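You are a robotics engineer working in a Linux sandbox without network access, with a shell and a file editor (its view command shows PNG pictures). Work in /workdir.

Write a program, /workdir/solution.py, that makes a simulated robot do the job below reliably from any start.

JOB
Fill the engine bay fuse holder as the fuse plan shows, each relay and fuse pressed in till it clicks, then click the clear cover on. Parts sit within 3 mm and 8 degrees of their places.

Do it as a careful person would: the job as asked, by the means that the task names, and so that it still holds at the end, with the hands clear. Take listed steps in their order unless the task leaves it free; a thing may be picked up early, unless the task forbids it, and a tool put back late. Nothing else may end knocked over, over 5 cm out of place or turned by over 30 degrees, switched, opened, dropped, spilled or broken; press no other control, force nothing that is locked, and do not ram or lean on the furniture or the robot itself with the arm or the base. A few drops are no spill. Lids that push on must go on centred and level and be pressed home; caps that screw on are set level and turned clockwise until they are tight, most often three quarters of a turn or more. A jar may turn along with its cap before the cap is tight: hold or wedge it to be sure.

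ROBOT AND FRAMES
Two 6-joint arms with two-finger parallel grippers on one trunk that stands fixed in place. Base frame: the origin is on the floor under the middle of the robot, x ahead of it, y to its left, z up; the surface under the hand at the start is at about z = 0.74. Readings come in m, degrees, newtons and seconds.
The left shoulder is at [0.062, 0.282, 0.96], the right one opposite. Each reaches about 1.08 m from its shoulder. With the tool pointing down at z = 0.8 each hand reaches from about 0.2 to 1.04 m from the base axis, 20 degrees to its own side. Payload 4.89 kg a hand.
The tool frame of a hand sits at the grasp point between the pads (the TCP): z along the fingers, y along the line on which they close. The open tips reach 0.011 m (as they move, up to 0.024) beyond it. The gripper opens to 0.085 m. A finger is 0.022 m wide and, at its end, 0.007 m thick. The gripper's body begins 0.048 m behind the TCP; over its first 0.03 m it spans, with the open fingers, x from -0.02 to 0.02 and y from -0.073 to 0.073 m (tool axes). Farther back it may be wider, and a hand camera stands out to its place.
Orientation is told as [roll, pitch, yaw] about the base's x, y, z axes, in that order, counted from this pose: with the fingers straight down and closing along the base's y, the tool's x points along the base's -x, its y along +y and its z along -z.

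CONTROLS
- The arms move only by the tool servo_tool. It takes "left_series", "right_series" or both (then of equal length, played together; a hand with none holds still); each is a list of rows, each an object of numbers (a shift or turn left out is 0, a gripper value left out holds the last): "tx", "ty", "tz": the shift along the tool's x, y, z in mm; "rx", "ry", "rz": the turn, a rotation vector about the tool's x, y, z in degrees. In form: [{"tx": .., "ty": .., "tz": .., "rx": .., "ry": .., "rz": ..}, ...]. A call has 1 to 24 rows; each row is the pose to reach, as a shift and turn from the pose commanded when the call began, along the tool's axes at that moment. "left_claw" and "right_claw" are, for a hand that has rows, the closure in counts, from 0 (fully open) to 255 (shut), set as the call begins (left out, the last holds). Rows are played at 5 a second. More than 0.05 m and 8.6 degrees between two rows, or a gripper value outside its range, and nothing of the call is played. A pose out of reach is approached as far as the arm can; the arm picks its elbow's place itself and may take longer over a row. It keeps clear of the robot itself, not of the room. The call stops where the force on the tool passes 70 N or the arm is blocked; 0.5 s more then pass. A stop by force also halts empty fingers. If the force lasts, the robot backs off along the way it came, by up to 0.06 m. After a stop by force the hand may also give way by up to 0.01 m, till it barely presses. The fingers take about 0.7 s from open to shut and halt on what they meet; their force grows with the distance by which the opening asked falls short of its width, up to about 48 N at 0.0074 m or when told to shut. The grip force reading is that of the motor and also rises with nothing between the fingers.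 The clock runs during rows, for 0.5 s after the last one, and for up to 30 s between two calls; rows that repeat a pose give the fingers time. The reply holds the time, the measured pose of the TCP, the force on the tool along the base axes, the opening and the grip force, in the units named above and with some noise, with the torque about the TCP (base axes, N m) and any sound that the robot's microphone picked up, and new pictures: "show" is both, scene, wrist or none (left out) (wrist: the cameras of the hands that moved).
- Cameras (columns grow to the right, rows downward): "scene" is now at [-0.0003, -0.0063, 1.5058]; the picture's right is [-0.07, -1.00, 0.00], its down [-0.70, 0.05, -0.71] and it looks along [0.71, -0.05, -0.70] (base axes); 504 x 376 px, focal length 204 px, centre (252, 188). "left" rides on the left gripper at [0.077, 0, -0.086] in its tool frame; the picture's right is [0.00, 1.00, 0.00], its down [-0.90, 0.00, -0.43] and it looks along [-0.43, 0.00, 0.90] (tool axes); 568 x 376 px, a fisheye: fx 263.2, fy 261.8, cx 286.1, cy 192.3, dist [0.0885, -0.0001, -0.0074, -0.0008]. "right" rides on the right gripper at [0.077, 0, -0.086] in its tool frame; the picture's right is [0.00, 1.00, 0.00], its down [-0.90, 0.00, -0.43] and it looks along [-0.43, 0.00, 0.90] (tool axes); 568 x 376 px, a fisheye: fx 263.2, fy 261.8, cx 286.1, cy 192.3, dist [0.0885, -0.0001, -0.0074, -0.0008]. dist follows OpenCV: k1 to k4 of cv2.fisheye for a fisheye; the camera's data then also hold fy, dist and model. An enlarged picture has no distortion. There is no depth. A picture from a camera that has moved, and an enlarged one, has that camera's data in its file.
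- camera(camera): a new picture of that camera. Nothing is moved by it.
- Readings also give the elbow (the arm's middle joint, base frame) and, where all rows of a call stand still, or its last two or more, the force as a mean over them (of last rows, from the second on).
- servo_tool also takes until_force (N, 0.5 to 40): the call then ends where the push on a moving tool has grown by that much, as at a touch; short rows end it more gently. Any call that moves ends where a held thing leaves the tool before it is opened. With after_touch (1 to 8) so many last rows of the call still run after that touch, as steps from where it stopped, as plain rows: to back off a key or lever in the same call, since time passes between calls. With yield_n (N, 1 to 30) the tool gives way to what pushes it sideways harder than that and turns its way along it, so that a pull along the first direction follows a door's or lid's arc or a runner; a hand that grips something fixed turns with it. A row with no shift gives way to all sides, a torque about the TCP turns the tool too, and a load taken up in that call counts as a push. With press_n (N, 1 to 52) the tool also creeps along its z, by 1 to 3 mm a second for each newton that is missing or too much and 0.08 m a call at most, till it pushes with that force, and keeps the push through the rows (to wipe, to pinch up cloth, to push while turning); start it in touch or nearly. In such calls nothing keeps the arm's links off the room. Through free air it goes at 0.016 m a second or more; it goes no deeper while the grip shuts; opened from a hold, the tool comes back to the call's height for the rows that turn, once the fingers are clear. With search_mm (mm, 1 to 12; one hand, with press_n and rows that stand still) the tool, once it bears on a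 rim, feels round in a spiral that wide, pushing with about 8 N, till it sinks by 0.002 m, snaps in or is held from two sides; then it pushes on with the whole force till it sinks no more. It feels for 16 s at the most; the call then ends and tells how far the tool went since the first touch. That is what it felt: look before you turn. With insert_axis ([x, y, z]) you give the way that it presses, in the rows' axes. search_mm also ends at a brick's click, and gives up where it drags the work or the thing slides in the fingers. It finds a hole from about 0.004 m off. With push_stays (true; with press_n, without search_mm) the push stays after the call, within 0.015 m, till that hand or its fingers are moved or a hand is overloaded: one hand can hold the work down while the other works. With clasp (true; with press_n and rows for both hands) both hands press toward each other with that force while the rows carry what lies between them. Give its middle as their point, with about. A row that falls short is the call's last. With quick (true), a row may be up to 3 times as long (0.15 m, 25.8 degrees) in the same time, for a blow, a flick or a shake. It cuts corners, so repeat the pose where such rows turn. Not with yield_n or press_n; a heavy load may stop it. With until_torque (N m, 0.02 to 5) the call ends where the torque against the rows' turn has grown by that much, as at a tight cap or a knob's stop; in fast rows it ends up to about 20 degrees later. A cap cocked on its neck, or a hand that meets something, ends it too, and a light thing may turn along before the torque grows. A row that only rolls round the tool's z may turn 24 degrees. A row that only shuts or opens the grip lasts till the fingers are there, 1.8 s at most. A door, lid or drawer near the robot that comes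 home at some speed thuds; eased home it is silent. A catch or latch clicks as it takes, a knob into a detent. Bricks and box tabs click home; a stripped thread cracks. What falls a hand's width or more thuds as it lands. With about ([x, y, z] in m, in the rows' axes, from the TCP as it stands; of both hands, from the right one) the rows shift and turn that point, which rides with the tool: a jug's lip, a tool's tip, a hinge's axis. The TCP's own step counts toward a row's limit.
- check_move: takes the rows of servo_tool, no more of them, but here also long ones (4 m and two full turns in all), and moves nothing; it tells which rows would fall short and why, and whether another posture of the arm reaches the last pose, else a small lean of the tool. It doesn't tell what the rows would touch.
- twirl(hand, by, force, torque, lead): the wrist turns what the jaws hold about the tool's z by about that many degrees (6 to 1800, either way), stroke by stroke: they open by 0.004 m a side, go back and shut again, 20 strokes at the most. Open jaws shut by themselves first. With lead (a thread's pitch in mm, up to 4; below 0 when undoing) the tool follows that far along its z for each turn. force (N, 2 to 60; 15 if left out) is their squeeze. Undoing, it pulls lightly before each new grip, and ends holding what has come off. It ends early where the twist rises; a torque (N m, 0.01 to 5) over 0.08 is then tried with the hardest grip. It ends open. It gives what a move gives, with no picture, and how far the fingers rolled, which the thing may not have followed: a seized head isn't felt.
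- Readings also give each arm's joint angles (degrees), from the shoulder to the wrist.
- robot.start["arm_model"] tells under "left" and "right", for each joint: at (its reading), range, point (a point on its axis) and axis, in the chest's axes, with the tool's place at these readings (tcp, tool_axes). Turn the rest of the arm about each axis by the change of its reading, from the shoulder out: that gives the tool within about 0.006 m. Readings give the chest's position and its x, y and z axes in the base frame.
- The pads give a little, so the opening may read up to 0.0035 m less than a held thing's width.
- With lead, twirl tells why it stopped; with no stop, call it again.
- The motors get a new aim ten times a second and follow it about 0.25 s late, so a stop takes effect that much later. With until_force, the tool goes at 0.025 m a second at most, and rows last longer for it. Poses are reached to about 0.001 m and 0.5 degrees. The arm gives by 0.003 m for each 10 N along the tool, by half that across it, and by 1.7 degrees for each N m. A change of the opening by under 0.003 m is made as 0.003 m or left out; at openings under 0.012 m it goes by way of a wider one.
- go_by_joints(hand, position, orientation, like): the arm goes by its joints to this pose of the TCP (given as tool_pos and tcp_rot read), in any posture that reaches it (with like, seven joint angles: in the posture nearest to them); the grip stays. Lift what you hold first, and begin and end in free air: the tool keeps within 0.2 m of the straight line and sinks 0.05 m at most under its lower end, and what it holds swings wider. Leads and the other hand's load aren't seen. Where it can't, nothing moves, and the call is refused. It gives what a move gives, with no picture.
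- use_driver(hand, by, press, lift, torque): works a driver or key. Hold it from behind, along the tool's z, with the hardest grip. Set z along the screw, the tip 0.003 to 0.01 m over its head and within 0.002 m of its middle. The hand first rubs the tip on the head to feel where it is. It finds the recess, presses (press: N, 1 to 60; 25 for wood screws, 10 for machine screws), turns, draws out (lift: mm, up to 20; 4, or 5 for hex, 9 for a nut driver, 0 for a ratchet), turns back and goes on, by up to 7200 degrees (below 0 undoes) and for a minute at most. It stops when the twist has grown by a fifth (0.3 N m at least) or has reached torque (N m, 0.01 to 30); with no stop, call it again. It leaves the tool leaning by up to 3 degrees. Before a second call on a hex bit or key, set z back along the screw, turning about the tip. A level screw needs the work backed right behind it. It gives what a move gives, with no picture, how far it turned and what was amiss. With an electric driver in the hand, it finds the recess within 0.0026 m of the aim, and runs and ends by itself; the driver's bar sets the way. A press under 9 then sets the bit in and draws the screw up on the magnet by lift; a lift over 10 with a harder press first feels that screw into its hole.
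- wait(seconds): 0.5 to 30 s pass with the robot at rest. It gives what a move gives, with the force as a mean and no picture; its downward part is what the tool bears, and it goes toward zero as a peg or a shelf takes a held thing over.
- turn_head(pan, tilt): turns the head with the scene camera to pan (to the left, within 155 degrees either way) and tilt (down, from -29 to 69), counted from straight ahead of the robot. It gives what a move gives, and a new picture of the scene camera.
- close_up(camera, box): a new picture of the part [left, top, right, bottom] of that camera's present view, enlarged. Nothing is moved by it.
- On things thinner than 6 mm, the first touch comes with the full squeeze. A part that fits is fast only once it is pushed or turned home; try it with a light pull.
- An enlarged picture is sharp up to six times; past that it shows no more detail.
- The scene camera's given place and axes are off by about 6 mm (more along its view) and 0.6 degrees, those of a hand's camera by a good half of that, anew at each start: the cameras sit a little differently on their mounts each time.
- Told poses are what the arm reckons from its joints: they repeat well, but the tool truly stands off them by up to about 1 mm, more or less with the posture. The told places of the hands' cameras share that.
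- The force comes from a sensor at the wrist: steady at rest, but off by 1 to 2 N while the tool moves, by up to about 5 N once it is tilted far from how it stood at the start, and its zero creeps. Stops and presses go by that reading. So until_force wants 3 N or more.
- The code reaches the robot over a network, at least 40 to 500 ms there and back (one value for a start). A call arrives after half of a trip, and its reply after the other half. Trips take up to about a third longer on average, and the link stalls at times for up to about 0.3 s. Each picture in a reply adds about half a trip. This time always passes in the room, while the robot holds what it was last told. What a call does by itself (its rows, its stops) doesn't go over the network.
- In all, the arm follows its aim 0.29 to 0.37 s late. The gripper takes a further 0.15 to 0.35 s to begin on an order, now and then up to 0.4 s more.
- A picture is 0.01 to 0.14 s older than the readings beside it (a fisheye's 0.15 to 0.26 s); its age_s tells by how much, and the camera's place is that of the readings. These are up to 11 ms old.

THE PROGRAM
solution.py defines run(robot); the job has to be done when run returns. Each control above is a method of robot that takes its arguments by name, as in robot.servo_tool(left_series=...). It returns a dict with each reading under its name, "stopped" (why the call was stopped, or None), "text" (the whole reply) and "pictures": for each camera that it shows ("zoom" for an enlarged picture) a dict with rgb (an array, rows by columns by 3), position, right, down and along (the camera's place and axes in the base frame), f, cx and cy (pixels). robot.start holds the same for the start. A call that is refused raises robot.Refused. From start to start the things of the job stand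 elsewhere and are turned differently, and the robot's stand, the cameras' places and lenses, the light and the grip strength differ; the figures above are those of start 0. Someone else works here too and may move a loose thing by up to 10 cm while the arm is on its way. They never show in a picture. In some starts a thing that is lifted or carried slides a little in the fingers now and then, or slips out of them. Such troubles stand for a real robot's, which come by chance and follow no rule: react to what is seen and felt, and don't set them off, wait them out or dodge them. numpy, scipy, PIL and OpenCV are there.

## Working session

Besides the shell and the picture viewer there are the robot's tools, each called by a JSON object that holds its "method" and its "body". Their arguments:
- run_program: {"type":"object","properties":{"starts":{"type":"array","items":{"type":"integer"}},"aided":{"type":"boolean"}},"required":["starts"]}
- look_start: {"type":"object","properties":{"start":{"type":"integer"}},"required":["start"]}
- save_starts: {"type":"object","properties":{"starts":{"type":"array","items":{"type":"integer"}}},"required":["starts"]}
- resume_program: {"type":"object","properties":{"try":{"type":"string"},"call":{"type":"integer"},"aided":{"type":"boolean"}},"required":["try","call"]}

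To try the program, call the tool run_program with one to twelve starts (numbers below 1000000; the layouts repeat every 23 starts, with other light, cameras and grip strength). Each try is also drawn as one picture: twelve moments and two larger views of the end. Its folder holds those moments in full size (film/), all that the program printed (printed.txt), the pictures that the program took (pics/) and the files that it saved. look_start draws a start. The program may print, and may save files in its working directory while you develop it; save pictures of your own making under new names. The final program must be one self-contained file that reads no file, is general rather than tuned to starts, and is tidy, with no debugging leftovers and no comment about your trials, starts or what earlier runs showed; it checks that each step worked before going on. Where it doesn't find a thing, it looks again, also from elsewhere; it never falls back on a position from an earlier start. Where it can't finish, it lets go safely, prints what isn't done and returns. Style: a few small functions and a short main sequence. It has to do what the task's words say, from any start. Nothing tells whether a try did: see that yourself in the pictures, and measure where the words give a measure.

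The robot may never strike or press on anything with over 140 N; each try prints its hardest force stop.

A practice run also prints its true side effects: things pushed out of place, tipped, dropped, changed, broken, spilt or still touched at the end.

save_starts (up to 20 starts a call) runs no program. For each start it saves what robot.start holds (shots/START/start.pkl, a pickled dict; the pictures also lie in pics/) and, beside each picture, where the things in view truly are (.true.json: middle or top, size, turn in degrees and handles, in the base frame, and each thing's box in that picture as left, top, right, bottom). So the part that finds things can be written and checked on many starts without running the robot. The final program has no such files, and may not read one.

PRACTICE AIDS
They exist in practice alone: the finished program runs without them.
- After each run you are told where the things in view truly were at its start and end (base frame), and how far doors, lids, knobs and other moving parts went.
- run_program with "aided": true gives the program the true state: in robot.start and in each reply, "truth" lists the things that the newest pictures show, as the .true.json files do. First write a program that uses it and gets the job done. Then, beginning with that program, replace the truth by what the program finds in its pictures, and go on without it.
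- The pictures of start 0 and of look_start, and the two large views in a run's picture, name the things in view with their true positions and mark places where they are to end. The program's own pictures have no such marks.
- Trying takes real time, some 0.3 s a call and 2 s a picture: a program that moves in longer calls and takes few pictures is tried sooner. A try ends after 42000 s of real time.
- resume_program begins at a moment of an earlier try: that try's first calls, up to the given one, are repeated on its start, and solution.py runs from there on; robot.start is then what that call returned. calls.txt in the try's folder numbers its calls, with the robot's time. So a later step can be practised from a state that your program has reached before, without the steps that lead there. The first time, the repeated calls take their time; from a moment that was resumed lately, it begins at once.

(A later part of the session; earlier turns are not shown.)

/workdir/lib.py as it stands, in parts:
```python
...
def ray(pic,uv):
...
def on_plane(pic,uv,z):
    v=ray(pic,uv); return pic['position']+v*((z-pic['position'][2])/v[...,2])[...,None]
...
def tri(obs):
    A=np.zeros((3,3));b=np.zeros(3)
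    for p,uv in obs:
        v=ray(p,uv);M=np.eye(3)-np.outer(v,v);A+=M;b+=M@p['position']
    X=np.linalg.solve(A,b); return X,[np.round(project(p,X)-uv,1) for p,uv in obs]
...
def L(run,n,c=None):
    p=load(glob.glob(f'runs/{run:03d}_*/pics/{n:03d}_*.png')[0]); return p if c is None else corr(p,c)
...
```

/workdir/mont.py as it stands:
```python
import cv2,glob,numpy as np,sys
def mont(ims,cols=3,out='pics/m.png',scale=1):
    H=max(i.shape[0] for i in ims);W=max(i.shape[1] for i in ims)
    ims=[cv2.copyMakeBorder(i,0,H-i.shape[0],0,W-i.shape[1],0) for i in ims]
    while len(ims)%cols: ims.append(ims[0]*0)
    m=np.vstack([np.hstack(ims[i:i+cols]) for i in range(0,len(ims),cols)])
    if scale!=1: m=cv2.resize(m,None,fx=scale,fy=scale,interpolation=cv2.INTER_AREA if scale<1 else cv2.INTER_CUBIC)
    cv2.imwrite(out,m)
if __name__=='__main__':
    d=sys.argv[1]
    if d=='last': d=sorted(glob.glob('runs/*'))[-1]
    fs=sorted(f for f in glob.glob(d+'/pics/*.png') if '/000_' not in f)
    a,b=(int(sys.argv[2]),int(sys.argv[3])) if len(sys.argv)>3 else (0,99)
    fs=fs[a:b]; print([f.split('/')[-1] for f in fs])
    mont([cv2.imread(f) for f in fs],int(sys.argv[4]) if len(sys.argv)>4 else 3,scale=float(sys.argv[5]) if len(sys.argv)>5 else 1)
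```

```bash
cd /workdir; mkdir -p src; cat > src/a_geom.py <<'E'
"""Fill the engine bay fuse holder as its plan shows, then click the cover on.

Every part is brought upright on the table by one or two regrips, taken across its
thickness, and pressed into its socket until it clicks. Poses are 4 x 4 matrices in
the base frame; lengths are in metres and angles in degrees.
"""
import itertools
from dataclasses import dataclass

import cv2
import numpy as np
from scipy.ndimage import map_coordinates
from scipy.optimize import least_squares, minimize
from scipy.spatial.transform import Rotation

TABLE = 0.74
UP = np.array([0.0, 0.0, 1.0])
FLIP = np.diag([-1.0, 1.0, -1.0, 1.0])
CORNERS = np.array(list(itertools.product((-1, 1), repeat=3)))


# ---------------------------------------------------------------- geometry

def frame(p=(0, 0, 0), yaw=0, pitch=0, roll=0):
    (cr, cp, cy), (sr, sp, sy) = (f(np.radians([roll, pitch, yaw])) for f in (np.cos, np.sin))
    return np.array([[cy * cp, cy * sp * sr - sy * cr, cy * sp * cr + sy * sr, p[0]],
                     [sy * cp, sy * sp * sr + cy * cr, sy * sp * cr - cy * sr, p[1]],
                     [-sp, cp * sr, cp * cr, p[2]],
                     [0, 0, 0, 1.0]])


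def inverse(pose):
    return np.linalg.inv(pose)


def apply(pose, points):
    return np.asarray(points) @ pose[:3, :3].T + pose[:3, 3]


def raised(pose, height):
    return frame((0, 0, height)) @ pose


def heading(vector):
    return np.degrees(np.arctan2(vector[1], vector[0]))


def distance(a, b):
    return np.linalg.norm(a[:3, 3] - b[:3, 3])


def angle(a, b):
    return np.degrees(np.arccos(np.clip((np.sum(a[:3, :3] * b[:3, :3]) - 1) / 2, -1, 1)))


def nudge(v):
    """The small pose change given by a shift and a rotation vector in radians."""
    pose = frame(v[:3])
    pose[:3, :3] = Rotation.from_rotvec(v[3:]).as_matrix()
    return pose


def box(x, y, z):
    """A box from its ranges, as the matrix that maps the cube of side 2 onto it."""
    ranges = np.array([x, y, z], float)
    return frame(ranges.mean(1)) @ np.diag([*np.abs(ranges[:, 1] - ranges[:, 0]) / 2, 1])


def clearance(these, those, enough=0.02):
    """The least gap between two sets of boxes by separating axes, up to `enough`."""
    a, b = np.reshape(these, (-1, 4, 4)), np.reshape(those, (-1, 4, 4))
    reach = [np.abs(s[:, :3, :3]).sum(2) for s in (a, b)]
    apart = np.abs(a[:, None, :3, 3] - b[None, :, :3, 3]) - reach[0][:, None] - reach[1][None]
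    i, j = np.nonzero(apart.max(2) < enough)
    if not len(i):
        return enough
    ea, eb = a[i, :3, :3].transpose(0, 2, 1), b[j, :3, :3].transpose(0, 2, 1)
    edges = np.concatenate([ea, eb], 1)
    axes = np.concatenate([edges, np.cross(ea[:, :, None], eb[:, None]).reshape(-1, 9, 3)], 1)
    axes /= np.linalg.norm(axes, axis=2, keepdims=True) + 1e-12
    gap = np.abs(np.einsum("nij,nj->ni", axes, a[i, :3, 3] - b[j, :3, 3]))
    gap -= np.abs(axes @ edges.transpose(0, 2, 1)).sum(2)
    return min(enough, gap.max(1).min())


# ---------------------------------------------------------------- pictures

class View:
    """A pinhole picture and the pose of its camera."""

    def __init__(self, picture, mount=np.eye(4)):
        self.rgb = np.asarray(picture["rgb"], np.float32)
        self.f, self.centre = picture["f"], np.array([picture["cx"], picture["cy"]]) - 0.5
        axes = np.stack([picture[k] for k in ("right", "down", "along")], 1)
        self.told = frame(picture["position"])
        self.told[:3, :3] = Rotation.from_matrix(axes).as_matrix()
        self.pose = self.told @ mount

    def project(self, points):
        local = (np.asarray(points) - self.pose[:3, 3]) @ self.pose[:3, :3]
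        return self.centre + self.f * local[..., :2] / np.maximum(local[..., 2:], 1e-3)

    def on_level(self, pixels, z):
        """Where the rays through these pixels meet the height z."""
        xy = (np.asarray(pixels) - self.centre) / self.f
        rays = np.concatenate([xy, np.ones_like(xy[..., :1])], -1) @ self.pose[:3, :3].T
        return self.pose[:3, 3] + rays * ((z - self.pose[2, 3]) / rays[..., 2])[..., None]

    def sample(self, image, points, outside=np.nan):
        """The values of an image of this view at points in space."""
        where = np.moveaxis(self.project(points)[..., ::-1], -1, 0)
        layers = np.moveaxis(np.atleast_3d(image), -1, 0)
        values = np.stack([map_coordinates(c, where, order=1, cval=outside) for c in layers], -1)
        return values if image.ndim == 3 else values[..., 0]


def zoom(robot, camera, wide, points, mount=np.eye(4)):
    """An enlarged view of the points; `wide` is the camera's present whole picture."""
    local = apply(inverse(View(wide, mount).pose), points)
    off_axis = np.linalg.norm(local[:, :2], axis=1, keepdims=True) + 1e-9
    spread = off_axis / np.maximum(local[:, 2:], 1e-3)
    if "dist" in wide:
        theta = np.arctan2(off_axis, local[:, 2:])
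        spread = theta * (1 + sum(k * theta ** (2 * i + 2) for i, k in enumerate(wide["dist"])))
    pixels = [wide["cx"], wide["cy"]] + wide["f"] * spread * local[:, :2] / off_axis
    size = np.array(wide["rgb"].shape[1::-1])
    low, high = np.clip(pixels.min(0), 0, size - 40), np.clip(pixels.max(0), 40, size)
    reply = robot.close_up(camera=camera, box=[int(v) for v in (*low, *high)])
    return View(reply["pictures"]["zoom"], mount)

E
cat > src/b_arm.py <<'E'

# ---------------------------------------------------------------- the arms

TIP = 0.0237
FINGER = 0.011
SHOULDER = np.array([0.06, 0.42, 0.96])
UPPER_ARM, FOREARM, WRIST_OFFSET, WRIST_LINK, HAND_LENGTH = 0.425, 0.392, 0.134, 0.1, 0.242
STRETCH_LIMIT, TWIST_LIMIT = 0.810, 170
CAMERA = np.array([0.077, 0.0, -0.086])


def tool_pose(p, yaw=0, pitch=0, roll=0):
    return frame(p, yaw, pitch, roll) @ FLIP


def hand_boxes(gap):
    """The fingers at this opening, the gripper's body, its plug and the camera, in the tool frame."""
    tip = np.interp(gap, [0.02, 0.035, 0.052, 0.085], [0.024, 0.0232, 0.0205, 0.011])
    boxes = [box((-0.02, 0.02), (-0.073, 0.073), (-0.1, -0.048)),
             box((-0.04, 0.04), (-0.04, 0.04), (-0.2, -0.092)),
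             box((-0.06, -0.035), (-0.015, 0.015), (-0.125, -0.083)),
             frame(CAMERA, pitch=-25.5) @ box((-0.015, 0.015), (-0.015, 0.015), (-0.03, 0.003))]
    for side in (-1, 1):
        for half, thick, start, end in ((FINGER, 0.007, 0, 0.007), (FINGER, 0.014, 0.006, 0.036),
                                        (0.015, 0.027, 0.035, 0.055), (0.02, 0.038, 0.053, 0.075)):
            boxes.append(box((-half, half), (side * gap / 2, side * (gap / 2 + thick)), (tip - end, tip - start)))
    return np.array(boxes)


class Blocked(Exception):
    """A move could not be planned or was stopped."""


class Arm:
    def __init__(self, robot, name):
        self.robot, self.name = robot, name
        self.side = 1 if name == "left" else -1
        self.shoulder = SHOULDER * [1, self.side, 1]
        self.wide = robot.start["pictures"][name]
        self.mount = np.eye(4)
        self.read(robot.start)
        self.aim = self.pose
        self.lens = inverse(self.pose) @ View(self.wide).told

    def read(self, reply):
        roll, pitch, yaw = reply[self.name + "_tcp_rot"]
        self.pose = tool_pose(reply[self.name + "_tool_pos"], yaw, pitch, roll)
        self.gap = reply[self.name + "_finger_gap"]
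        self.force = np.array(reply[self.name + "_force"])
        return reply

    def posture(self, poses):
        """For tool poses: the stretch of the arm, the last joint's angle, the arm's azimuth and both wrist joints."""
        along = poses[..., :3, 2]
        wrist = poses[..., :3, 3] - HAND_LENGTH * along
        out = wrist - self.shoulder
        radius = np.maximum(np.hypot(out[..., 0], out[..., 1]), 0.2)
        azimuth = np.arctan2(out[..., 1], out[..., 0]) + self.side * np.arcsin(WRIST_OFFSET / radius)
        across = np.stack([-np.sin(azimuth), np.cos(azimuth), 0 * azimuth], -1)
        link = np.cross(along, across)
        link /= np.linalg.norm(link, axis=-1, keepdims=True)
        inner = wrist - WRIST_LINK * link
        stretch = np.linalg.norm(inner + self.side * WRIST_OFFSET * across - self.shoulder, axis=-1)
        twist = np.degrees(np.arctan2(-np.sum(link * poses[..., :3, 1], -1), -np.sum(link * poses[..., :3, 0], -1)))
        return stretch, twist, np.degrees(azimuth), np.stack([wrist, inner], -2)

    def reaches(self, poses):
        stretch, twist, _, joints = self.posture(np.asarray(poses))
        return bool(np.all((stretch < STRETCH_LIMIT) & (stretch > 0.33) & (np.abs(twist) < TWIST_LIMIT))
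                    and joints[..., 2].min() > TABLE + 0.11)

    def line(self, start, end, step=0.04, turn=8):
        """Poses on the straight way to `end`, turning the way that the last joint allows."""
        ends = []
        for pose in (start, end):
            roll, pitch, yaw = Rotation.from_matrix((pose @ FLIP)[:3, :3]).as_euler("xyz", degrees=True)
            _, twist, azimuth, _ = self.posture(pose)
            ends.append(np.array([*pose[:3, 3], yaw + 360 * round((azimuth + twist - yaw) / 360), pitch, roll]))
        change = ends[1] - ends[0]
        count = int(max(np.linalg.norm(change[:3]) / step, np.linalg.norm(change[3:]) / turn)) + 1
        return [tool_pose(v[:3], *v[3:]) for v in ends[0] + np.outer(np.arange(1, count + 1) / count, change)]

    def play(self, poses, gap=None, **options):
        """Send the tool through the poses, setting the opening first if one is given."""
        if gap is not None:
            options[self.name + "_claw"] = int(np.clip((0.087 - gap) / 0.000346, 0, 255)) if gap else 255
        for first in range(0, len(poses), 24):
            chunk, rows = poses[first:first + 24], []
            for pose in chunk:
                local = inverse(self.aim) @ pose
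                values = [*local[:3, 3] * 1000, *Rotation.from_matrix(local[:3, :3]).as_rotvec(degrees=True)]
                rows.append(dict(zip(("tx", "ty", "tz", "rx", "ry", "rz"), np.round(values, 3).tolist())))
            reply = self.read(self.robot.servo_tool(**{self.name + "_series": rows}, **options))
            cut_short = reply["stopped"] or "press_n" in options or distance(self.pose, chunk[-1]) > 0.02
            self.aim = self.pose if cut_short else chunk[-1]
            if cut_short:
                break
        return reply

    def look(self, points):
        """An enlarged view of these points from where the hand is."""
        camera = self.pose @ self.lens
        wide = dict(self.wide, position=camera[:3, 3], right=camera[:3, 0], down=camera[:3, 1], along=camera[:3, 2])
        return zoom(self.robot, self.name, wide, points, self.mount)

E
cat > src/x_collect.py <<'E'
import pickle
def run(robot):
    arms=[Arm(robot,'left'),Arm(robot,'right')]
    for a in arms:
        st,tw,az,_=a.posture(a.pose); print(a.name,st,tw,az,robot.start[a.name+'_joint angles'])
    def go(a,T):
        r=a.play(a.line(a.aim,T)+[T]); 
        st,tw,az,_=a.posture(a.pose); q=r[a.name+'_joint angles']
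        e=inverse(T)@a.pose
        print(a.name[0],a.reaches(T),'st %.4f %.4f tw %.1f %.1f'%(st,np.sqrt(.425**2+.392**2+2*.425*.392*np.cos(np.radians(q[3]))),tw,q[6]*a.side),(e[:3,3]*1000).round(1),round(angle(T,a.pose),2),r['stopped'] or '')
    for a in arms: go(a,tool_pose((0.5,a.side*0.5,1.0)))
    r=robot.turn_head(pan=0,tilt=36)
    wide=r['pictures']['scene']
    zoom(robot,'scene',wide,apply(box((0.7,1.15),(-0.4,0.4),(0.74,0.95)),CORNERS))
    zoom(robot,'scene',wide,apply(box((1.0,1.1),(-0.3,0.2),(0.74,1.0)),CORNERS))
    a=arms[1]
    for p,yaw,pitch in (((0.80,-0.2,0.95),0,-55),((0.80,0.05,0.95),0,-55),((0.90,-0.25,0.93),45,-40)):
        go(a,tool_pose(p,yaw,pitch)); robot.close_up(camera='right',box=[136,0,436,260])
    go(a,tool_pose((0.8,-0.1,0.9),0,0))
    for i in range(8):
        go(a,tool_pose((0.8,-0.1,0.9-0.002*i),0,0))
    for i in range(4):
        go(a,tool_pose((0.8,-0.1,0.886),0,0))
    for i in range(4):
        go(a,tool_pose((0.8,-0.1,0.9-0.014*(i%2)),0,0))
E
cat src/a_geom.py src/b_arm.py src/x_collect.py > solution.py
```

```text
(no output)
```

{"method": "run_program", "body": {"starts": [0]}}

```text
start 0: the program ran to its end; ended at 37 s after 28 calls; force stops 0; side effects: none; picture: runs/010_start0/film.png
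truly, at the start (base frame, m): black cube relay middle [0.743, -0.325, 0.752], turned -41.0 degrees; black cube relay middle [0.754, -0.16, 0.752], turned 2.0 degrees; grey cube relay middle [0.671, -0.433, 0.752], turned -88.0 degrees; orange cube relay middle [0.641, -0.027, 0.752], turned -174.0 degrees; grey cube relay middle [0.652, -0.152, 0.752], turned -108.0 degrees; orange cube relay middle [0.768, -0.226, 0.752], turned 41.0 degrees; red cartridge fuse middle [0.784, 0.343, 0.748], turned -170.0 degrees; green cartridge fuse middle [0.935, 0.14, 0.748], turned 133.0 degrees; blue cartridge fuse middle [0.791, 0.213, 0.748], turned 37.0 degrees; yellow cartridge fuse middle [0.738, 0.263, 0.748], turned -13.0 degrees; pink cartridge fuse middle [0.797, 0.073, 0.748], turned 152.0 degrees; blue cartridge fuse middle [0.715, -0.075, 0.748], turned 16.0 degrees; green cartridge fuse middle [0.667, 0.197, 0.748], turned 37.0 degrees; pink cartridge fuse middle [0.67, 0.064, 0.748], turned 8.0 degrees; red cartridge fuse middle [0.68, 0.39, 0.748], turned -120.0 degrees; yellow cartridge fuse middle [0.99, 0.291, 0.748], turned 68.0 degrees
truly, at the end (base frame, m): black cube relay middle [0.743, -0.325, 0.752], turned -41.0 degrees; black cube relay middle [0.754, -0.16, 0.752], turned 2.0 degrees; grey cube relay middle [0.671, -0.433, 0.752], turned -88.0 degrees; orange cube relay middle [0.641, -0.027, 0.752], turned -174.0 degrees; grey cube relay middle [0.652, -0.152, 0.752], turned -108.0 degrees; orange cube relay middle [0.768, -0.226, 0.752], turned 41.0 degrees; red cartridge fuse middle [0.784, 0.343, 0.748], turned -170.0 degrees; green cartridge fuse middle [0.935, 0.14, 0.748], turned 133.0 degrees; blue cartridge fuse middle [0.791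, 0.213, 0.748], turned 37.0 degrees; yellow cartridge fuse middle [0.738, 0.263, 0.748], turned -13.0 degrees; pink cartridge fuse middle [0.797, 0.073, 0.748], turned 152.0 degrees; blue cartridge fuse middle [0.715, -0.075, 0.748], turned 16.0 degrees; green cartridge fuse middle [0.667, 0.197, 0.748], turned 37.0 degrees; pink cartridge fuse middle [0.67, 0.064, 0.748], turned 8.0 degrees; red cartridge fuse middle [0.68, 0.39, 0.748], turned -120.0 degrees; yellow cartridge fuse middle [0.99, 0.291, 0.748], turned 68.0 degrees
left 0.5680851302138502 -0.9742919965535671 0.9742934802009775 [-1.0, 14.3, 0.0, 92.0, 106.3, 90.0, -1.0]
right 0.6176317179116176 2.103848242746731 -2.103848242746731 [-2.1, 24.8, 0.0, 81.9, 106.7, 90.0, -2.1]
l True st 0.4303 0.4302 tw -27.8 -27.8 [ 0.7 -0.2  0.3] 0.1 
r True st 0.4315 0.4314 tw 27.8 27.8 [ 0.2 -0.2 -0.1] 0.0 
r True st 0.5126 0.5126 tw -5.1 -5.1 [ 0.2 -0.9 -0.1] 0.26 
r True st 0.6430 0.6428 tw -18.5 -18.4 [ 0.2 -0.9  0.5] 0.18 
r True st 0.6404 0.6406 tw 43.2 43.3 [-0.1  0.4 -0.4] 0.16 
r True st 0.7179 0.7182 tw -13.9 -13.9 [ 0.6  0.  -0.2] 0.22 
r True st 0.7179 0.7178 tw -13.9 -13.9 [ 0.5 -0.1 -0.2] 0.22 
r True st 0.7182 0.7182 tw -13.9 -13.9 [-0.4 -0.2  0. ] 0.22 
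r True st 0.7176 0.7175 tw -13.9 -13.9 [-0.3  0.   0.3] 0.22 
r True st 0.7171 0.7171 tw -13.9 -13.9 [-0.3  0.1  0.2] 0.22 
r True st 0.7168 0.7165 tw -13.9 -13.9 [-0.5  0.   0.3] 0.22 
r True st 0.7161 0.7161 tw -13.9 -13.9 [-0.3  0.   0.4] 0.22 
r True st 0.7156 0.7154 tw -13.9 -13.9 [-0.3 -0.1  0.4] 0.22 
r True st 0.7151 0.7151 tw -13.9 -13.9 [-0.2  0.2  0.5] 0.22 
r True st 0.7151 0.7151 tw -13.9 -13.9 [-0.2  0.1  0.5] 0.22 
r True st 0.7151 0.7151 tw -13.9 -13.9 [-0.2  0.1  0.5] 0.22 
r True st 0.7151 0.7151 tw -13.9 -13.9 [-0.2  0.1  0.5] 0.22 
r True st 0.7151 0.7151 tw -13.9 -13.9 [-0.2  0.1  0.5] 0.22 
r True st 0.7184 0.7182 tw -13.9 -13.9 [-0.1  0.   0.1] 0.22 
r True st 0.7152 0.7151 tw -13.9 -13.9 [-0.4  0.   0.5] 0.22 
r True st 0.7185 0.7185 tw -13.9 -13.9 [-0.1  0.  -0.2] 0.22 
r True st 0.7152 0.7151 tw -13.9 -13.9 [-0.2  0.  -0.2] 0.22
```

```bash
cd /workdir; python3 mont.py last 0 12 3
```

```text
['003_scene.png', '004_zoom.png', '005_zoom.png', '007_zoom.png', '010_zoom.png', '012_zoom.png']
```

View /workdir/pics/m.png

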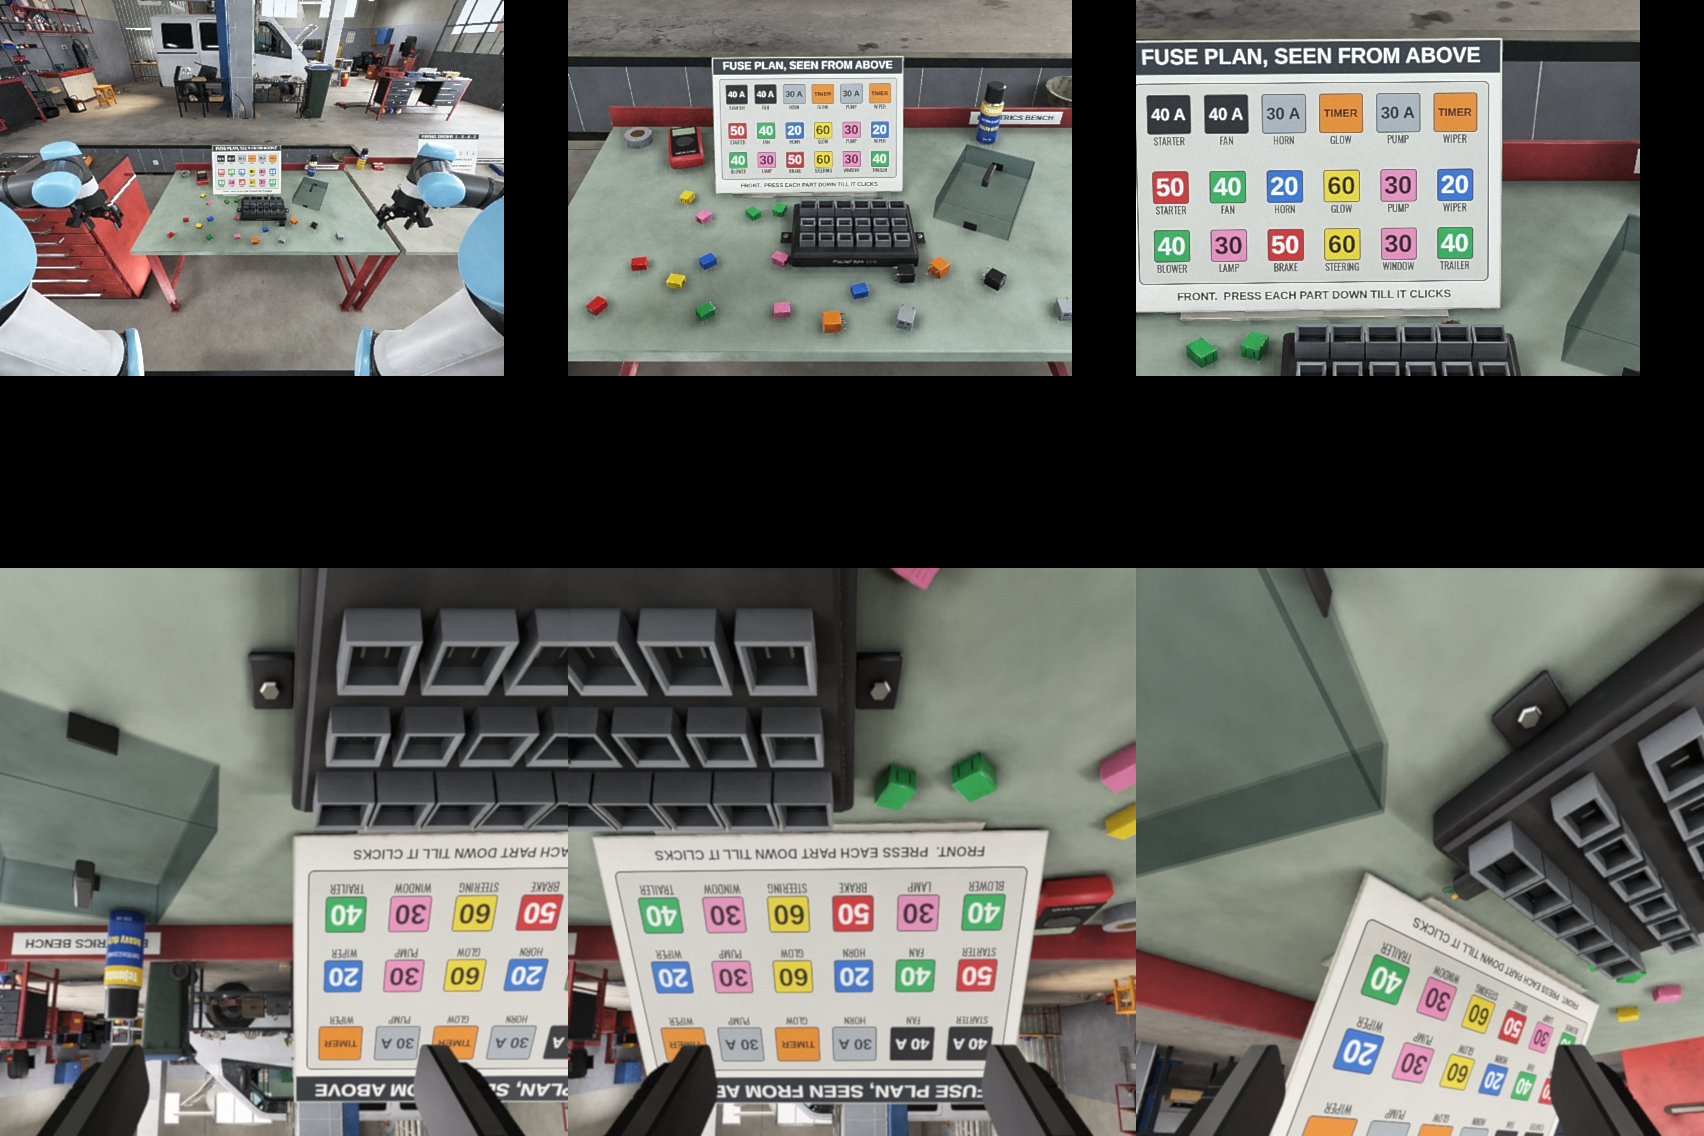

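```bash
cd /workdir; python3 -c "
from lib import *
c=np.array([0.0002,0,-0.0016,0.002,0.003,0.001])
P={n:L(10,n,c) for n in (7,10,12)}; P[5]=L(10,5); P[4]=L(10,4)
off={7:(0,568),10:(568,568),12:(1136,568),5:(1136,0),4:(568,0)}
def T(name,*o):
    X,e=tri([(P[n],np.array(uv,float)-np.array(off[n])) for n,uv in o]); print(name,X.round(4),np.abs(e).max()); return X
a=T('corner',(7,(293,838)),(10,(593,838)),(12,(1367,873)))
b=T('trailer',(7,(346,914)),(10,(661,914)),(12,(1385,978)))
d=T('wiper20',(7,(343,975)),(10,(673,977)),(12,(1359,1050)))
e=T('brake',(7,(539,911)),(10,(853,913)),(12,(1515,1028)))
f=T('horn20',(7,(527,974)),(10,(853,976)),(12,(1493,1080)))
g=T('glow timer',(7,(455,1042)),(10,(798,1044)))
T('foot',(7,(358,832)),(10,(657,833)),(12,(1397,898)))
n=np.cross(e-b,g-(b+(e-b)*2/3)); n/=np.linalg.norm(n); print(n, np.degrees(np.arcsin(n[2])))
def onp(k,uv):
    v=ray(P[k],np.array(uv,float)-off[k]); p=P[k]['position']; return (p+v*((b-p)@n)/(v@n)).round(4)
for k,uv in ((10,(1048,830)),(10,(983,912)),(7,(339,1043)),(7,(294,1102)),(10,(985,822)),(5,(1500,307)),(5,(1502,38)),(5,(1455,242)),(5,(1455,185)),(5,(1455,112)),(5,(1171,246)),(4,(712,57)),(4,(904,56)),(4,(714,193)),(4,(903,191))): print(k,uv,onp(k,uv))
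print(on_plane(P[10],np.array([[985-568,822-568],[657-568,830-568]]),0.743))
print(on_plane(P[4],np.array([[688-568,168],[638-568,150],[991-568,143],[700-568,126],[650-568,352],[650-568,127]]),0.74))
"

```

```text
corner [ 1.0181 -0.1888  0.7451] 1.3
trailer [ 1.0526 -0.1366  0.8073] 0.9
wiper20 [ 1.0853 -0.1356  0.864 ] 0.5
brake [1.0438 0.0524 0.8096] 1.4
horn20 [1.0788 0.0535 0.8652] 1.4
glow timer [ 1.1189 -0.0078  0.934 ] 0.1
foot [ 1.035  -0.1336  0.7311] 9.2
[ 0.86507856  0.04615086 -0.49950894] -29.967516720084404
10 (1048, 830) [0.9994 0.2256 0.7488]
10 (983, 912) [1.0379 0.1771 0.811 ]
7 (339, 1043) [ 1.1259 -0.1358  0.9343]
7 (294, 1102) [ 1.1687 -0.1857  1.0039]
10 (985, 822) [0.9983 0.1697 0.7417]
5 (1500, 307) [ 1.0159 -0.1809  0.7397]
5 (1502, 38) [ 1.1653 -0.1788  0.9987]
5 (1455, 242) [ 1.0508 -0.1291  0.8048]
5 (1455, 185) [ 1.0826 -0.1284  0.86  ]
5 (1455, 112) [ 1.1229 -0.1276  0.9299]
5 (1171, 246) [1.0365 0.1872 0.8094]
4 (712, 57) [1.1469 0.2392 1.0053]
4 (904, 56) [ 1.1656 -0.1802  0.999 ]
4 (714, 193) [0.9979 0.2411 0.7475]
4 (903, 191) [ 1.0156 -0.1824  0.7391]
[[ 0.9962131   0.16890068  0.743     ]
 [ 1.00867235 -0.12462854  0.743     ]]
[[ 1.10467562  0.32055683  0.74      ]
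 [ 1.18255443  0.4604014   0.74      ]
 [ 1.21389197 -0.42925991  0.74      ]
 [ 1.29810519  0.32574917  0.74      ]
 [ 0.5830752   0.28266394  0.74      ]
 [ 1.2931113   0.45768174  0.74      ]]
```

```bash
cd /workdir; cat > src/c_holder.py <<'E'

# ---------------------------------------------------------------- the holder and its plan

@dataclass(frozen=True)
class Shape:
    """A part upright in its own frame: x across its width, y across its thickness, z to its label."""
    size: tuple
    pins: float
    rim: float
    depth: float


FUSE = Shape((0.022, 0.016, 0.028), pins=0.0, rim=0.0466, depth=0.0106)
RELAY = Shape((0.028, 0.024, 0.038), pins=0.009, rim=0.053, depth=0.02)
ROWS = ((0.048, RELAY), (-0.002, FUSE), (-0.046, FUSE))
PITCH, SOCKET_WALL = 0.0364, 0.0035
SOCKETS = [(np.array([x, (2.5 - column) * PITCH, shape.rim]), shape) for x, shape in ROWS for column in range(6)]
CARD_LEAN = frame((0, 0, 0.006), pitch=30)
CARD_CELLS = apply(CARD_LEAN, [(0, (2.5 - column) * 0.063, up) for up in (0.218, 0.1365, 0.0725) for column in range(6)])


def rim_points(inset=0.0, spread=(-0.3, 0, 0.3)):
    """Points on the outer top edges of all sockets, and their outward normals, in the holder's frame."""
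    points, normals = [], []
    for (centre, shape), (axis, sign), along in itertools.product(SOCKETS, ((0, -1), (0, 1), (1, -1), (1, 1)), spread):
        outer = np.array(shape.size[1::-1]) + 2 * SOCKET_WALL
        normals.append(sign * np.eye(3)[axis])
        points.append(centre + normals[-1] * (outer[axis] / 2 - inset) + np.eye(3)[1 - axis] * along * outer[1 - axis])
    return np.array(points), np.array(normals)


def locate(view, image, marks, weights, centre, span, step, yaws):
    """The pose on the table at which the weighted marks gather the most of the image, and that score."""
    blurred = cv2.GaussianBlur(image, (0, 0), 0.4 * step * view.f / np.linalg.norm(view.pose[:3, 3] - centre))

    def score(places, yaw):
        values = view.sample(blurred, places[..., None, :] + apply(frame(yaw=yaw), marks))
        return np.nansum((values - np.nanmean(blurred)) * weights, -1) / np.abs(weights).sum()

    xs, ys = (np.arange(-s, s + step / 2, step) for s in span)
    places = centre + np.array([(x, y, 0) for x in xs for y in ys])
    scores = np.array([score(places, yaw) for yaw in yaws])
    turn, place = np.unravel_index(scores.argmax(), scores.shape)

    def moved(v):
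        return places[place] + [v[0] * step, v[1] * step, 0], yaws[turn] + 2 * v[2]

    best = minimize(lambda v: -score(*moved(v)), np.zeros(3), method="Nelder-Mead",
                    options=dict(initial_simplex=np.vstack([np.zeros(3), np.eye(3) / 2]), xatol=0.02))
    return frame(*moved(best.x)), -best.fun


def locate_holder(view, centre, span, step, yaws):
    """Find the holder by its light socket rims around dark holes."""
    rims, _ = rim_points(0.0015, (0,))
    holes = np.array([centre for centre, _ in SOCKETS])
    marks = np.vstack([rims, holes, holes - [0.023, 0, 0]])
    weights = np.r_[np.ones(len(rims)), np.full(2 * len(holes), -2.0)]
    grey = view.rgb.mean(2)
    dark = np.log(np.minimum(grey, np.percentile(grey, 60) * 0.7) + 8)
    return locate(view, dark, marks, weights, centre, span, step, yaws)


def locate_card(view, centre):
    """Find the plan card by the coloured squares of its two rows of fuses."""
    cells = CARD_CELLS[6:]
    marks = np.vstack([cells + [0, side * 0.014, 0] for side in (-1, 1)] + [cells + [0, side * 0.0315, 0] for side in (-1, 1)])
    weights = np.repeat([1.0, -1.0], 2 * len(cells))
    vivid = np.ptp(view.rgb, axis=2) / (view.rgb.max(2) + 30)
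    return locate(view, vivid, marks, weights, centre, (0.15, 0.3), 0.01, np.arange(-28, 29, 4))


def rim_edges(view, holder, reach):
    """Which rim points show a clear light-to-dark edge within `reach`, and the pixels of those edges."""
    points, normals = rim_points()
    points, normals = apply(holder, points), normals @ holder[:3, :3].T
    offsets = np.linspace(-reach, reach, 31)
    probes = points[:, None] + normals[:, None] * offsets[:, None]
    grey = np.log(cv2.GaussianBlur(view.rgb.mean(2), (0, 0), 0.8) + 10)
    drop = np.nan_to_num(-np.gradient(view.sample(grey, probes), offsets * 1000, axis=1))
    best = drop.argmax(1)
    faces_away = np.sum((view.pose[:3, 3] - points) * normals, 1) < 0
    seen = np.flatnonzero(faces_away & (drop.max(1) > 0.35) & (best > 0) & (best < len(offsets) - 1))
    return seen, view.project(probes[seen, best[seen]])


def calibrate(views, guess):
    """The camera's error on its mount and the holder's pose that best explain all views, and the misfit."""
    points, normals = rim_points()

    def unpack(v):
        return nudge(v[:6] / 1000), guess @ frame(v[6:9] / 1000, v[9] / 10)

    def misfit(v):
        mount, holder = unpack(v)
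        errors = []
        for view, (seen, pixels) in zip(views, edges):
            view.pose = view.told @ mount
            found = apply(inverse(holder), view.on_level(pixels, holder[2, 3] + points[seen, 2]))
            errors.append(1000 * np.sum((found - points[seen]) * normals[seen], 1))
        return np.concatenate(errors + [v[:6] * [0.3, 0.3, 0.3, 0.15, 0.15, 0.15], v[8:9]])

    yaws = heading(guess[:, 0]) + np.arange(-3, 4, 1.5)
    edges = [rim_edges(view, locate_holder(view, guess[:3, 3], (0.024, 0.024), 0.002, yaws)[0], 0.0015) for view in views]
    v = np.zeros(10)
    for _ in range(3):
        v = least_squares(misfit, v, loss="soft_l1", f_scale=0.3).x
        errors = np.abs(misfit(v))
        edges = [rim_edges(view, unpack(v)[1], 0.0012) for view in views]
    return (*unpack(v), np.percentile(errors, 75) / 1000 if len(errors) > 60 * len(views) else np.inf)


def viewpoints(arm, target, yaw, reach, leans=range(0, 55, 5)):
    """Tool poses within reach that show the target clear of the fingers from this far, least leaning first."""
    away = heading(target - arm.shoulder)
    poses = [frame(target, away, -lean) @ tool_pose((0, 0, 0), yaw - away) @ frame(-CAMERA - reach * np.array([-0.15, 0, 0.99]))
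             for lean in leans]
    return [pose for pose in poses if arm.reaches(pose)]

E
cat > src/x_collect.py <<'E'
import pickle
def run(robot):
    arms=[Arm(robot,'left'),Arm(robot,'right')]
    out={'cal':{},'survey':[],'truth':[]}
    def go(a,T):
        r=a.play(a.line(a.aim,T)+[T]); 
        if r['stopped'] or 'reach' in r['text']: print(r['text'][-300:])
    park=lambda a: go(a,tool_pose((0.5,a.side*0.5,1.0)))
    def small(v): v.rgb=v.rgb.astype(np.uint8); return vars(v)
    for a in arms: park(a)
    r=robot.turn_head(pan=0,tilt=36)
    wide=r['pictures']['scene']; out['truth']+=r.get('truth',[])
    v=zoom(robot,'scene',wide,apply(box((0.75,1.15),(-0.35,0.4),(0.74,0.95)),CORNERS))
    H,s=locate_holder(v,np.array([0.87,0.03,TABLE]),(0.12,0.3),0.005,np.arange(-12,13,3))
    C,s2=locate_card(v,H[:3,3]+[0.18,0,0])
    print(H[:2,3].round(3),round(heading(H[:,0]),1),round(s,3),C[:2,3].round(3),round(heading(C[:,0]),1),round(s2,3))
    out['scene']=small(v); out['H']=H; out['C']=C
    for a in arms:
        views=[]
        for yaw,reach,lean in ((0,0.24,15),(90,0.2,0),(-90,0.2,0),(0,0.17,35)):
            t=apply(H,[0,a.side*0.03,0.047])
            go(a,viewpoints(a,t,yaw,reach,range(lean,55,5))[0])
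            views.append(a.look(apply(a.pose@a.lens,[(-.5,-.6,1),(.5,.2,1)])))
        a.mount,hh,e=calibrate(views,H)
        print(a.name,(a.mount[:3,3]*1000).round(1),Rotation.from_matrix(a.mount[:3,:3]).as_rotvec(degrees=True).round(2),hh[:3,3].round(4),round(heading(hh[:,0]),2),round(e*1000,2))
        out['cal'][a.name]=([small(v) for v in views],a.mount,hh)
        for x,y in ((0.08,0.15),(0.08,0.45),(-0.18,0.45),(-0.18,0.15)):
            t=apply(hh,[x,a.side*y,0])
            go(a,viewpoints(a,t,0,0.38)[0])
            out['survey'].append(small(a.look(apply(a.pose@a.lens,[(-.55,-.85,1),(.55,.15,1)]))))
        park(a)
    pickle.dump(out,open('out.pkl','wb'))
E
cat src/a_geom.py src/b_arm.py src/c_holder.py src/x_collect.py > solution.py
```

```text
(no output)
```

{"method": "run_program", "body": {"starts": [0,1]}}

```text
start 0: the program ran to its end; ended at 63 s after 38 calls; force stops 0; side effects: none; picture: runs/011_start0/film.png
truly, at the start (base frame, m): black cube relay middle [0.743, -0.325, 0.752], turned -41.0 degrees; black cube relay middle [0.754, -0.16, 0.752], turned 2.0 degrees; grey cube relay middle [0.671, -0.433, 0.752], turned -88.0 degrees; orange cube relay middle [0.641, -0.027, 0.752], turned -174.0 degrees; grey cube relay middle [0.652, -0.152, 0.752], turned -108.0 degrees; orange cube relay middle [0.768, -0.226, 0.752], turned 41.0 degrees; red cartridge fuse middle [0.784, 0.343, 0.748], turned -170.0 degrees; green cartridge fuse middle [0.935, 0.14, 0.748], turned 133.0 degrees; blue cartridge fuse middle [0.791, 0.213, 0.748], turned 37.0 degrees; yellow cartridge fuse middle [0.738, 0.263, 0.748], turned -13.0 degrees; pink cartridge fuse middle [0.797, 0.073, 0.748], turned 152.0 degrees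; blue cartridge fuse middle [0.715, -0.075, 0.748], turned 16.0 degrees; green cartridge fuse middle [0.667, 0.197, 0.748], turned 37.0 degrees; pink cartridge fuse middle [0.67, 0.064, 0.748], turned 8.0 degrees; red cartridge fuse middle [0.68, 0.39, 0.748], turned -120.0 degrees; yellow cartridge fuse middle [0.99, 0.291, 0.748], turned 68.0 degrees
truly, at the end (base frame, m): black cube relay middle [0.743, -0.325, 0.752], turned -41.0 degrees; black cube relay middle [0.754, -0.16, 0.752], turned 2.0 degrees; grey cube relay middle [0.671, -0.433, 0.752], turned -88.0 degrees; orange cube relay middle [0.641, -0.027, 0.752], turned -174.0 degrees; grey cube relay middle [0.652, -0.152, 0.752], turned -108.0 degrees; orange cube relay middle [0.768, -0.226, 0.752], turned 41.0 degrees; red cartridge fuse middle [0.784, 0.343, 0.748], turned -170.0 degrees; green cartridge fuse middle [0.935, 0.14, 0.748], turned 133.0 degrees; blue cartridge fuse middle [0.791, 0.213, 0.748], turned 37.0 degrees; yellow cartridge fuse middle [0.738, 0.263, 0.748], turned -13.0 degrees; pink cartridge fuse middle [0.797, 0.073, 0.748], turned 152.0 degrees; blue cartridge fuse middle [0.715, -0.075, 0.748], turned 16.0 degrees; green cartridge fuse middle [0.667, 0.197, 0.748], turned 37.0 degrees; pink cartridge fuse middle [0.67, 0.064, 0.748], turned 8.0 degrees; red cartridge fuse middle [0.68, 0.39, 0.748], turned -120.0 degrees; yellow cartridge fuse middle [0.99, 0.291, 0.748], turned 68.0 degrees
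[ 0.865 -0.08 ] -0.4 0.182 [0.986 0.027] 1.6 0.168
nt angles: [-27.7, -5.3, 0.0, 116.4, 111.1, 90.0, -27.7]
right_elbow: [0.029, -0.3958, 1.3829]
left joints allow a turn about the tool's z of: [230.0, -120.0]
chest position: [0.0, 0.0001, 0.96]
chest axes: [[1.0, 0.0, -0.0001], [0.0, 1.0, -0.0001], [0.0001, 0.0001, 1.0]]
head pan, tilt: [0.0, 36.1]
left [ 1.1 -1.9 -3.8] [ 0.17 -0.12 -0.11] [ 0.8644 -0.0706  0.7417] -0.02 0.24
right [ 0.4 -0.6 -0.6] [-0.05  0.14  0.09] [ 0.8394 -0.0704  0.7401] 0.0 inf

start 1: the program ran to its end; ended at 70 s after 38 calls; force stops 0; side effects: none; picture: runs/011_start1/film.png
truly, at the start (base frame, m): black cube relay middle [0.738, -0.293, 0.752], turned 159.0 degrees; black cube relay middle [0.695, -0.121, 0.752], turned -46.0 degrees; grey cube relay middle [0.648, 0.004, 0.752], turned -130.0 degrees; orange cube relay middle [0.728, -0.201, 0.752], turned -72.0 degrees; grey cube relay middle [0.715, -0.052, 0.752], turned -29.0 degrees; orange cube relay middle [0.72, -0.414, 0.752], turned 4.0 degrees; red cartridge fuse middle [0.76, 0.141, 0.748], turned 128.0 degrees; green cartridge fuse middle [1.021, 0.127, 0.748], turned 95.0 degrees; blue cartridge fuse middle [0.801, 0.222, 0.748], turned -68.0 degrees; yellow cartridge fuse middle [0.86, 0.25, 0.748], turned -170.0 degrees; pink cartridge fuse middle [0.766, 0.419, 0.748], turned -73.0 degrees; blue cartridge fuse middle [0.795, 0.316, 0.748], turned -37.0 degrees; green cartridge fuse middle [0.709, 0.528, 0.748], turned -114.0 degrees; pink cartridge fuse middle [1.042, 0.23, 0.748], turned 65.0 degrees; red cartridge fuse middle [0.748, 0.058, 0.748], turned 158.0 degrees; yellow cartridge fuse middle [0.674, 0.405, 0.748], turned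 151.0 degrees
truly, at the end (base frame, m): black cube relay middle [0.738, -0.293, 0.752], turned 159.0 degrees; black cube relay middle [0.695, -0.121, 0.752], turned -46.0 degrees; grey cube relay middle [0.648, 0.004, 0.752], turned -130.0 degrees; orange cube relay middle [0.728, -0.201, 0.752], turned -72.0 degrees; grey cube relay middle [0.715, -0.052, 0.752], turned -29.0 degrees; orange cube relay middle [0.72, -0.414, 0.752], turned 4.0 degrees; red cartridge fuse middle [0.76, 0.141, 0.748], turned 128.0 degrees; green cartridge fuse middle [1.021, 0.127, 0.748], turned 95.0 degrees; blue cartridge fuse middle [0.801, 0.222, 0.748], turned -68.0 degrees; yellow cartridge fuse middle [0.86, 0.25, 0.748], turned -170.0 degrees; pink cartridge fuse middle [0.766, 0.419, 0.748], turned -73.0 degrees; blue cartridge fuse middle [0.795, 0.316, 0.748], turned -37.0 degrees; green cartridge fuse middle [0.709, 0.528, 0.748], turned -114.0 degrees; pink cartridge fuse middle [1.042, 0.23, 0.748], turned 65.0 degrees; red cartridge fuse middle [0.748, 0.058, 0.748], turned 158.0 degrees; yellow cartridge fuse middle [0.674, 0.405, 0.748], turned 151.0 degrees
[0.85 0.04] 0.9 0.23 [ 1.053 -0.046] 4.7 0.173
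left [ 4.2  3.1 -1.8] [ 0.2  -0.04 -0.06] [0.8639 0.0302 0.7408] 0.22 0.32
right [ 18.8 -13.1  -5.8] [ 0.57 -0.07 -0.06] [0.8459 0.0482 0.7357] 0.2 0.48
```

```bash
cd /workdir; python3 mont.py last 2 18 4 0.7
```

```text
['006_zoom.png', '009_zoom.png', '012_zoom.png', '014_zoom.png', '017_zoom.png', '019_zoom.png', '022_zoom.png', '024_zoom.png', '028_zoom.png', '031_zoom.png', '034_zoom.png', '036_zoom.png', '039_zoom.png', '041_zoom.png', '044_zoom.png', '046_zoom.png']
```

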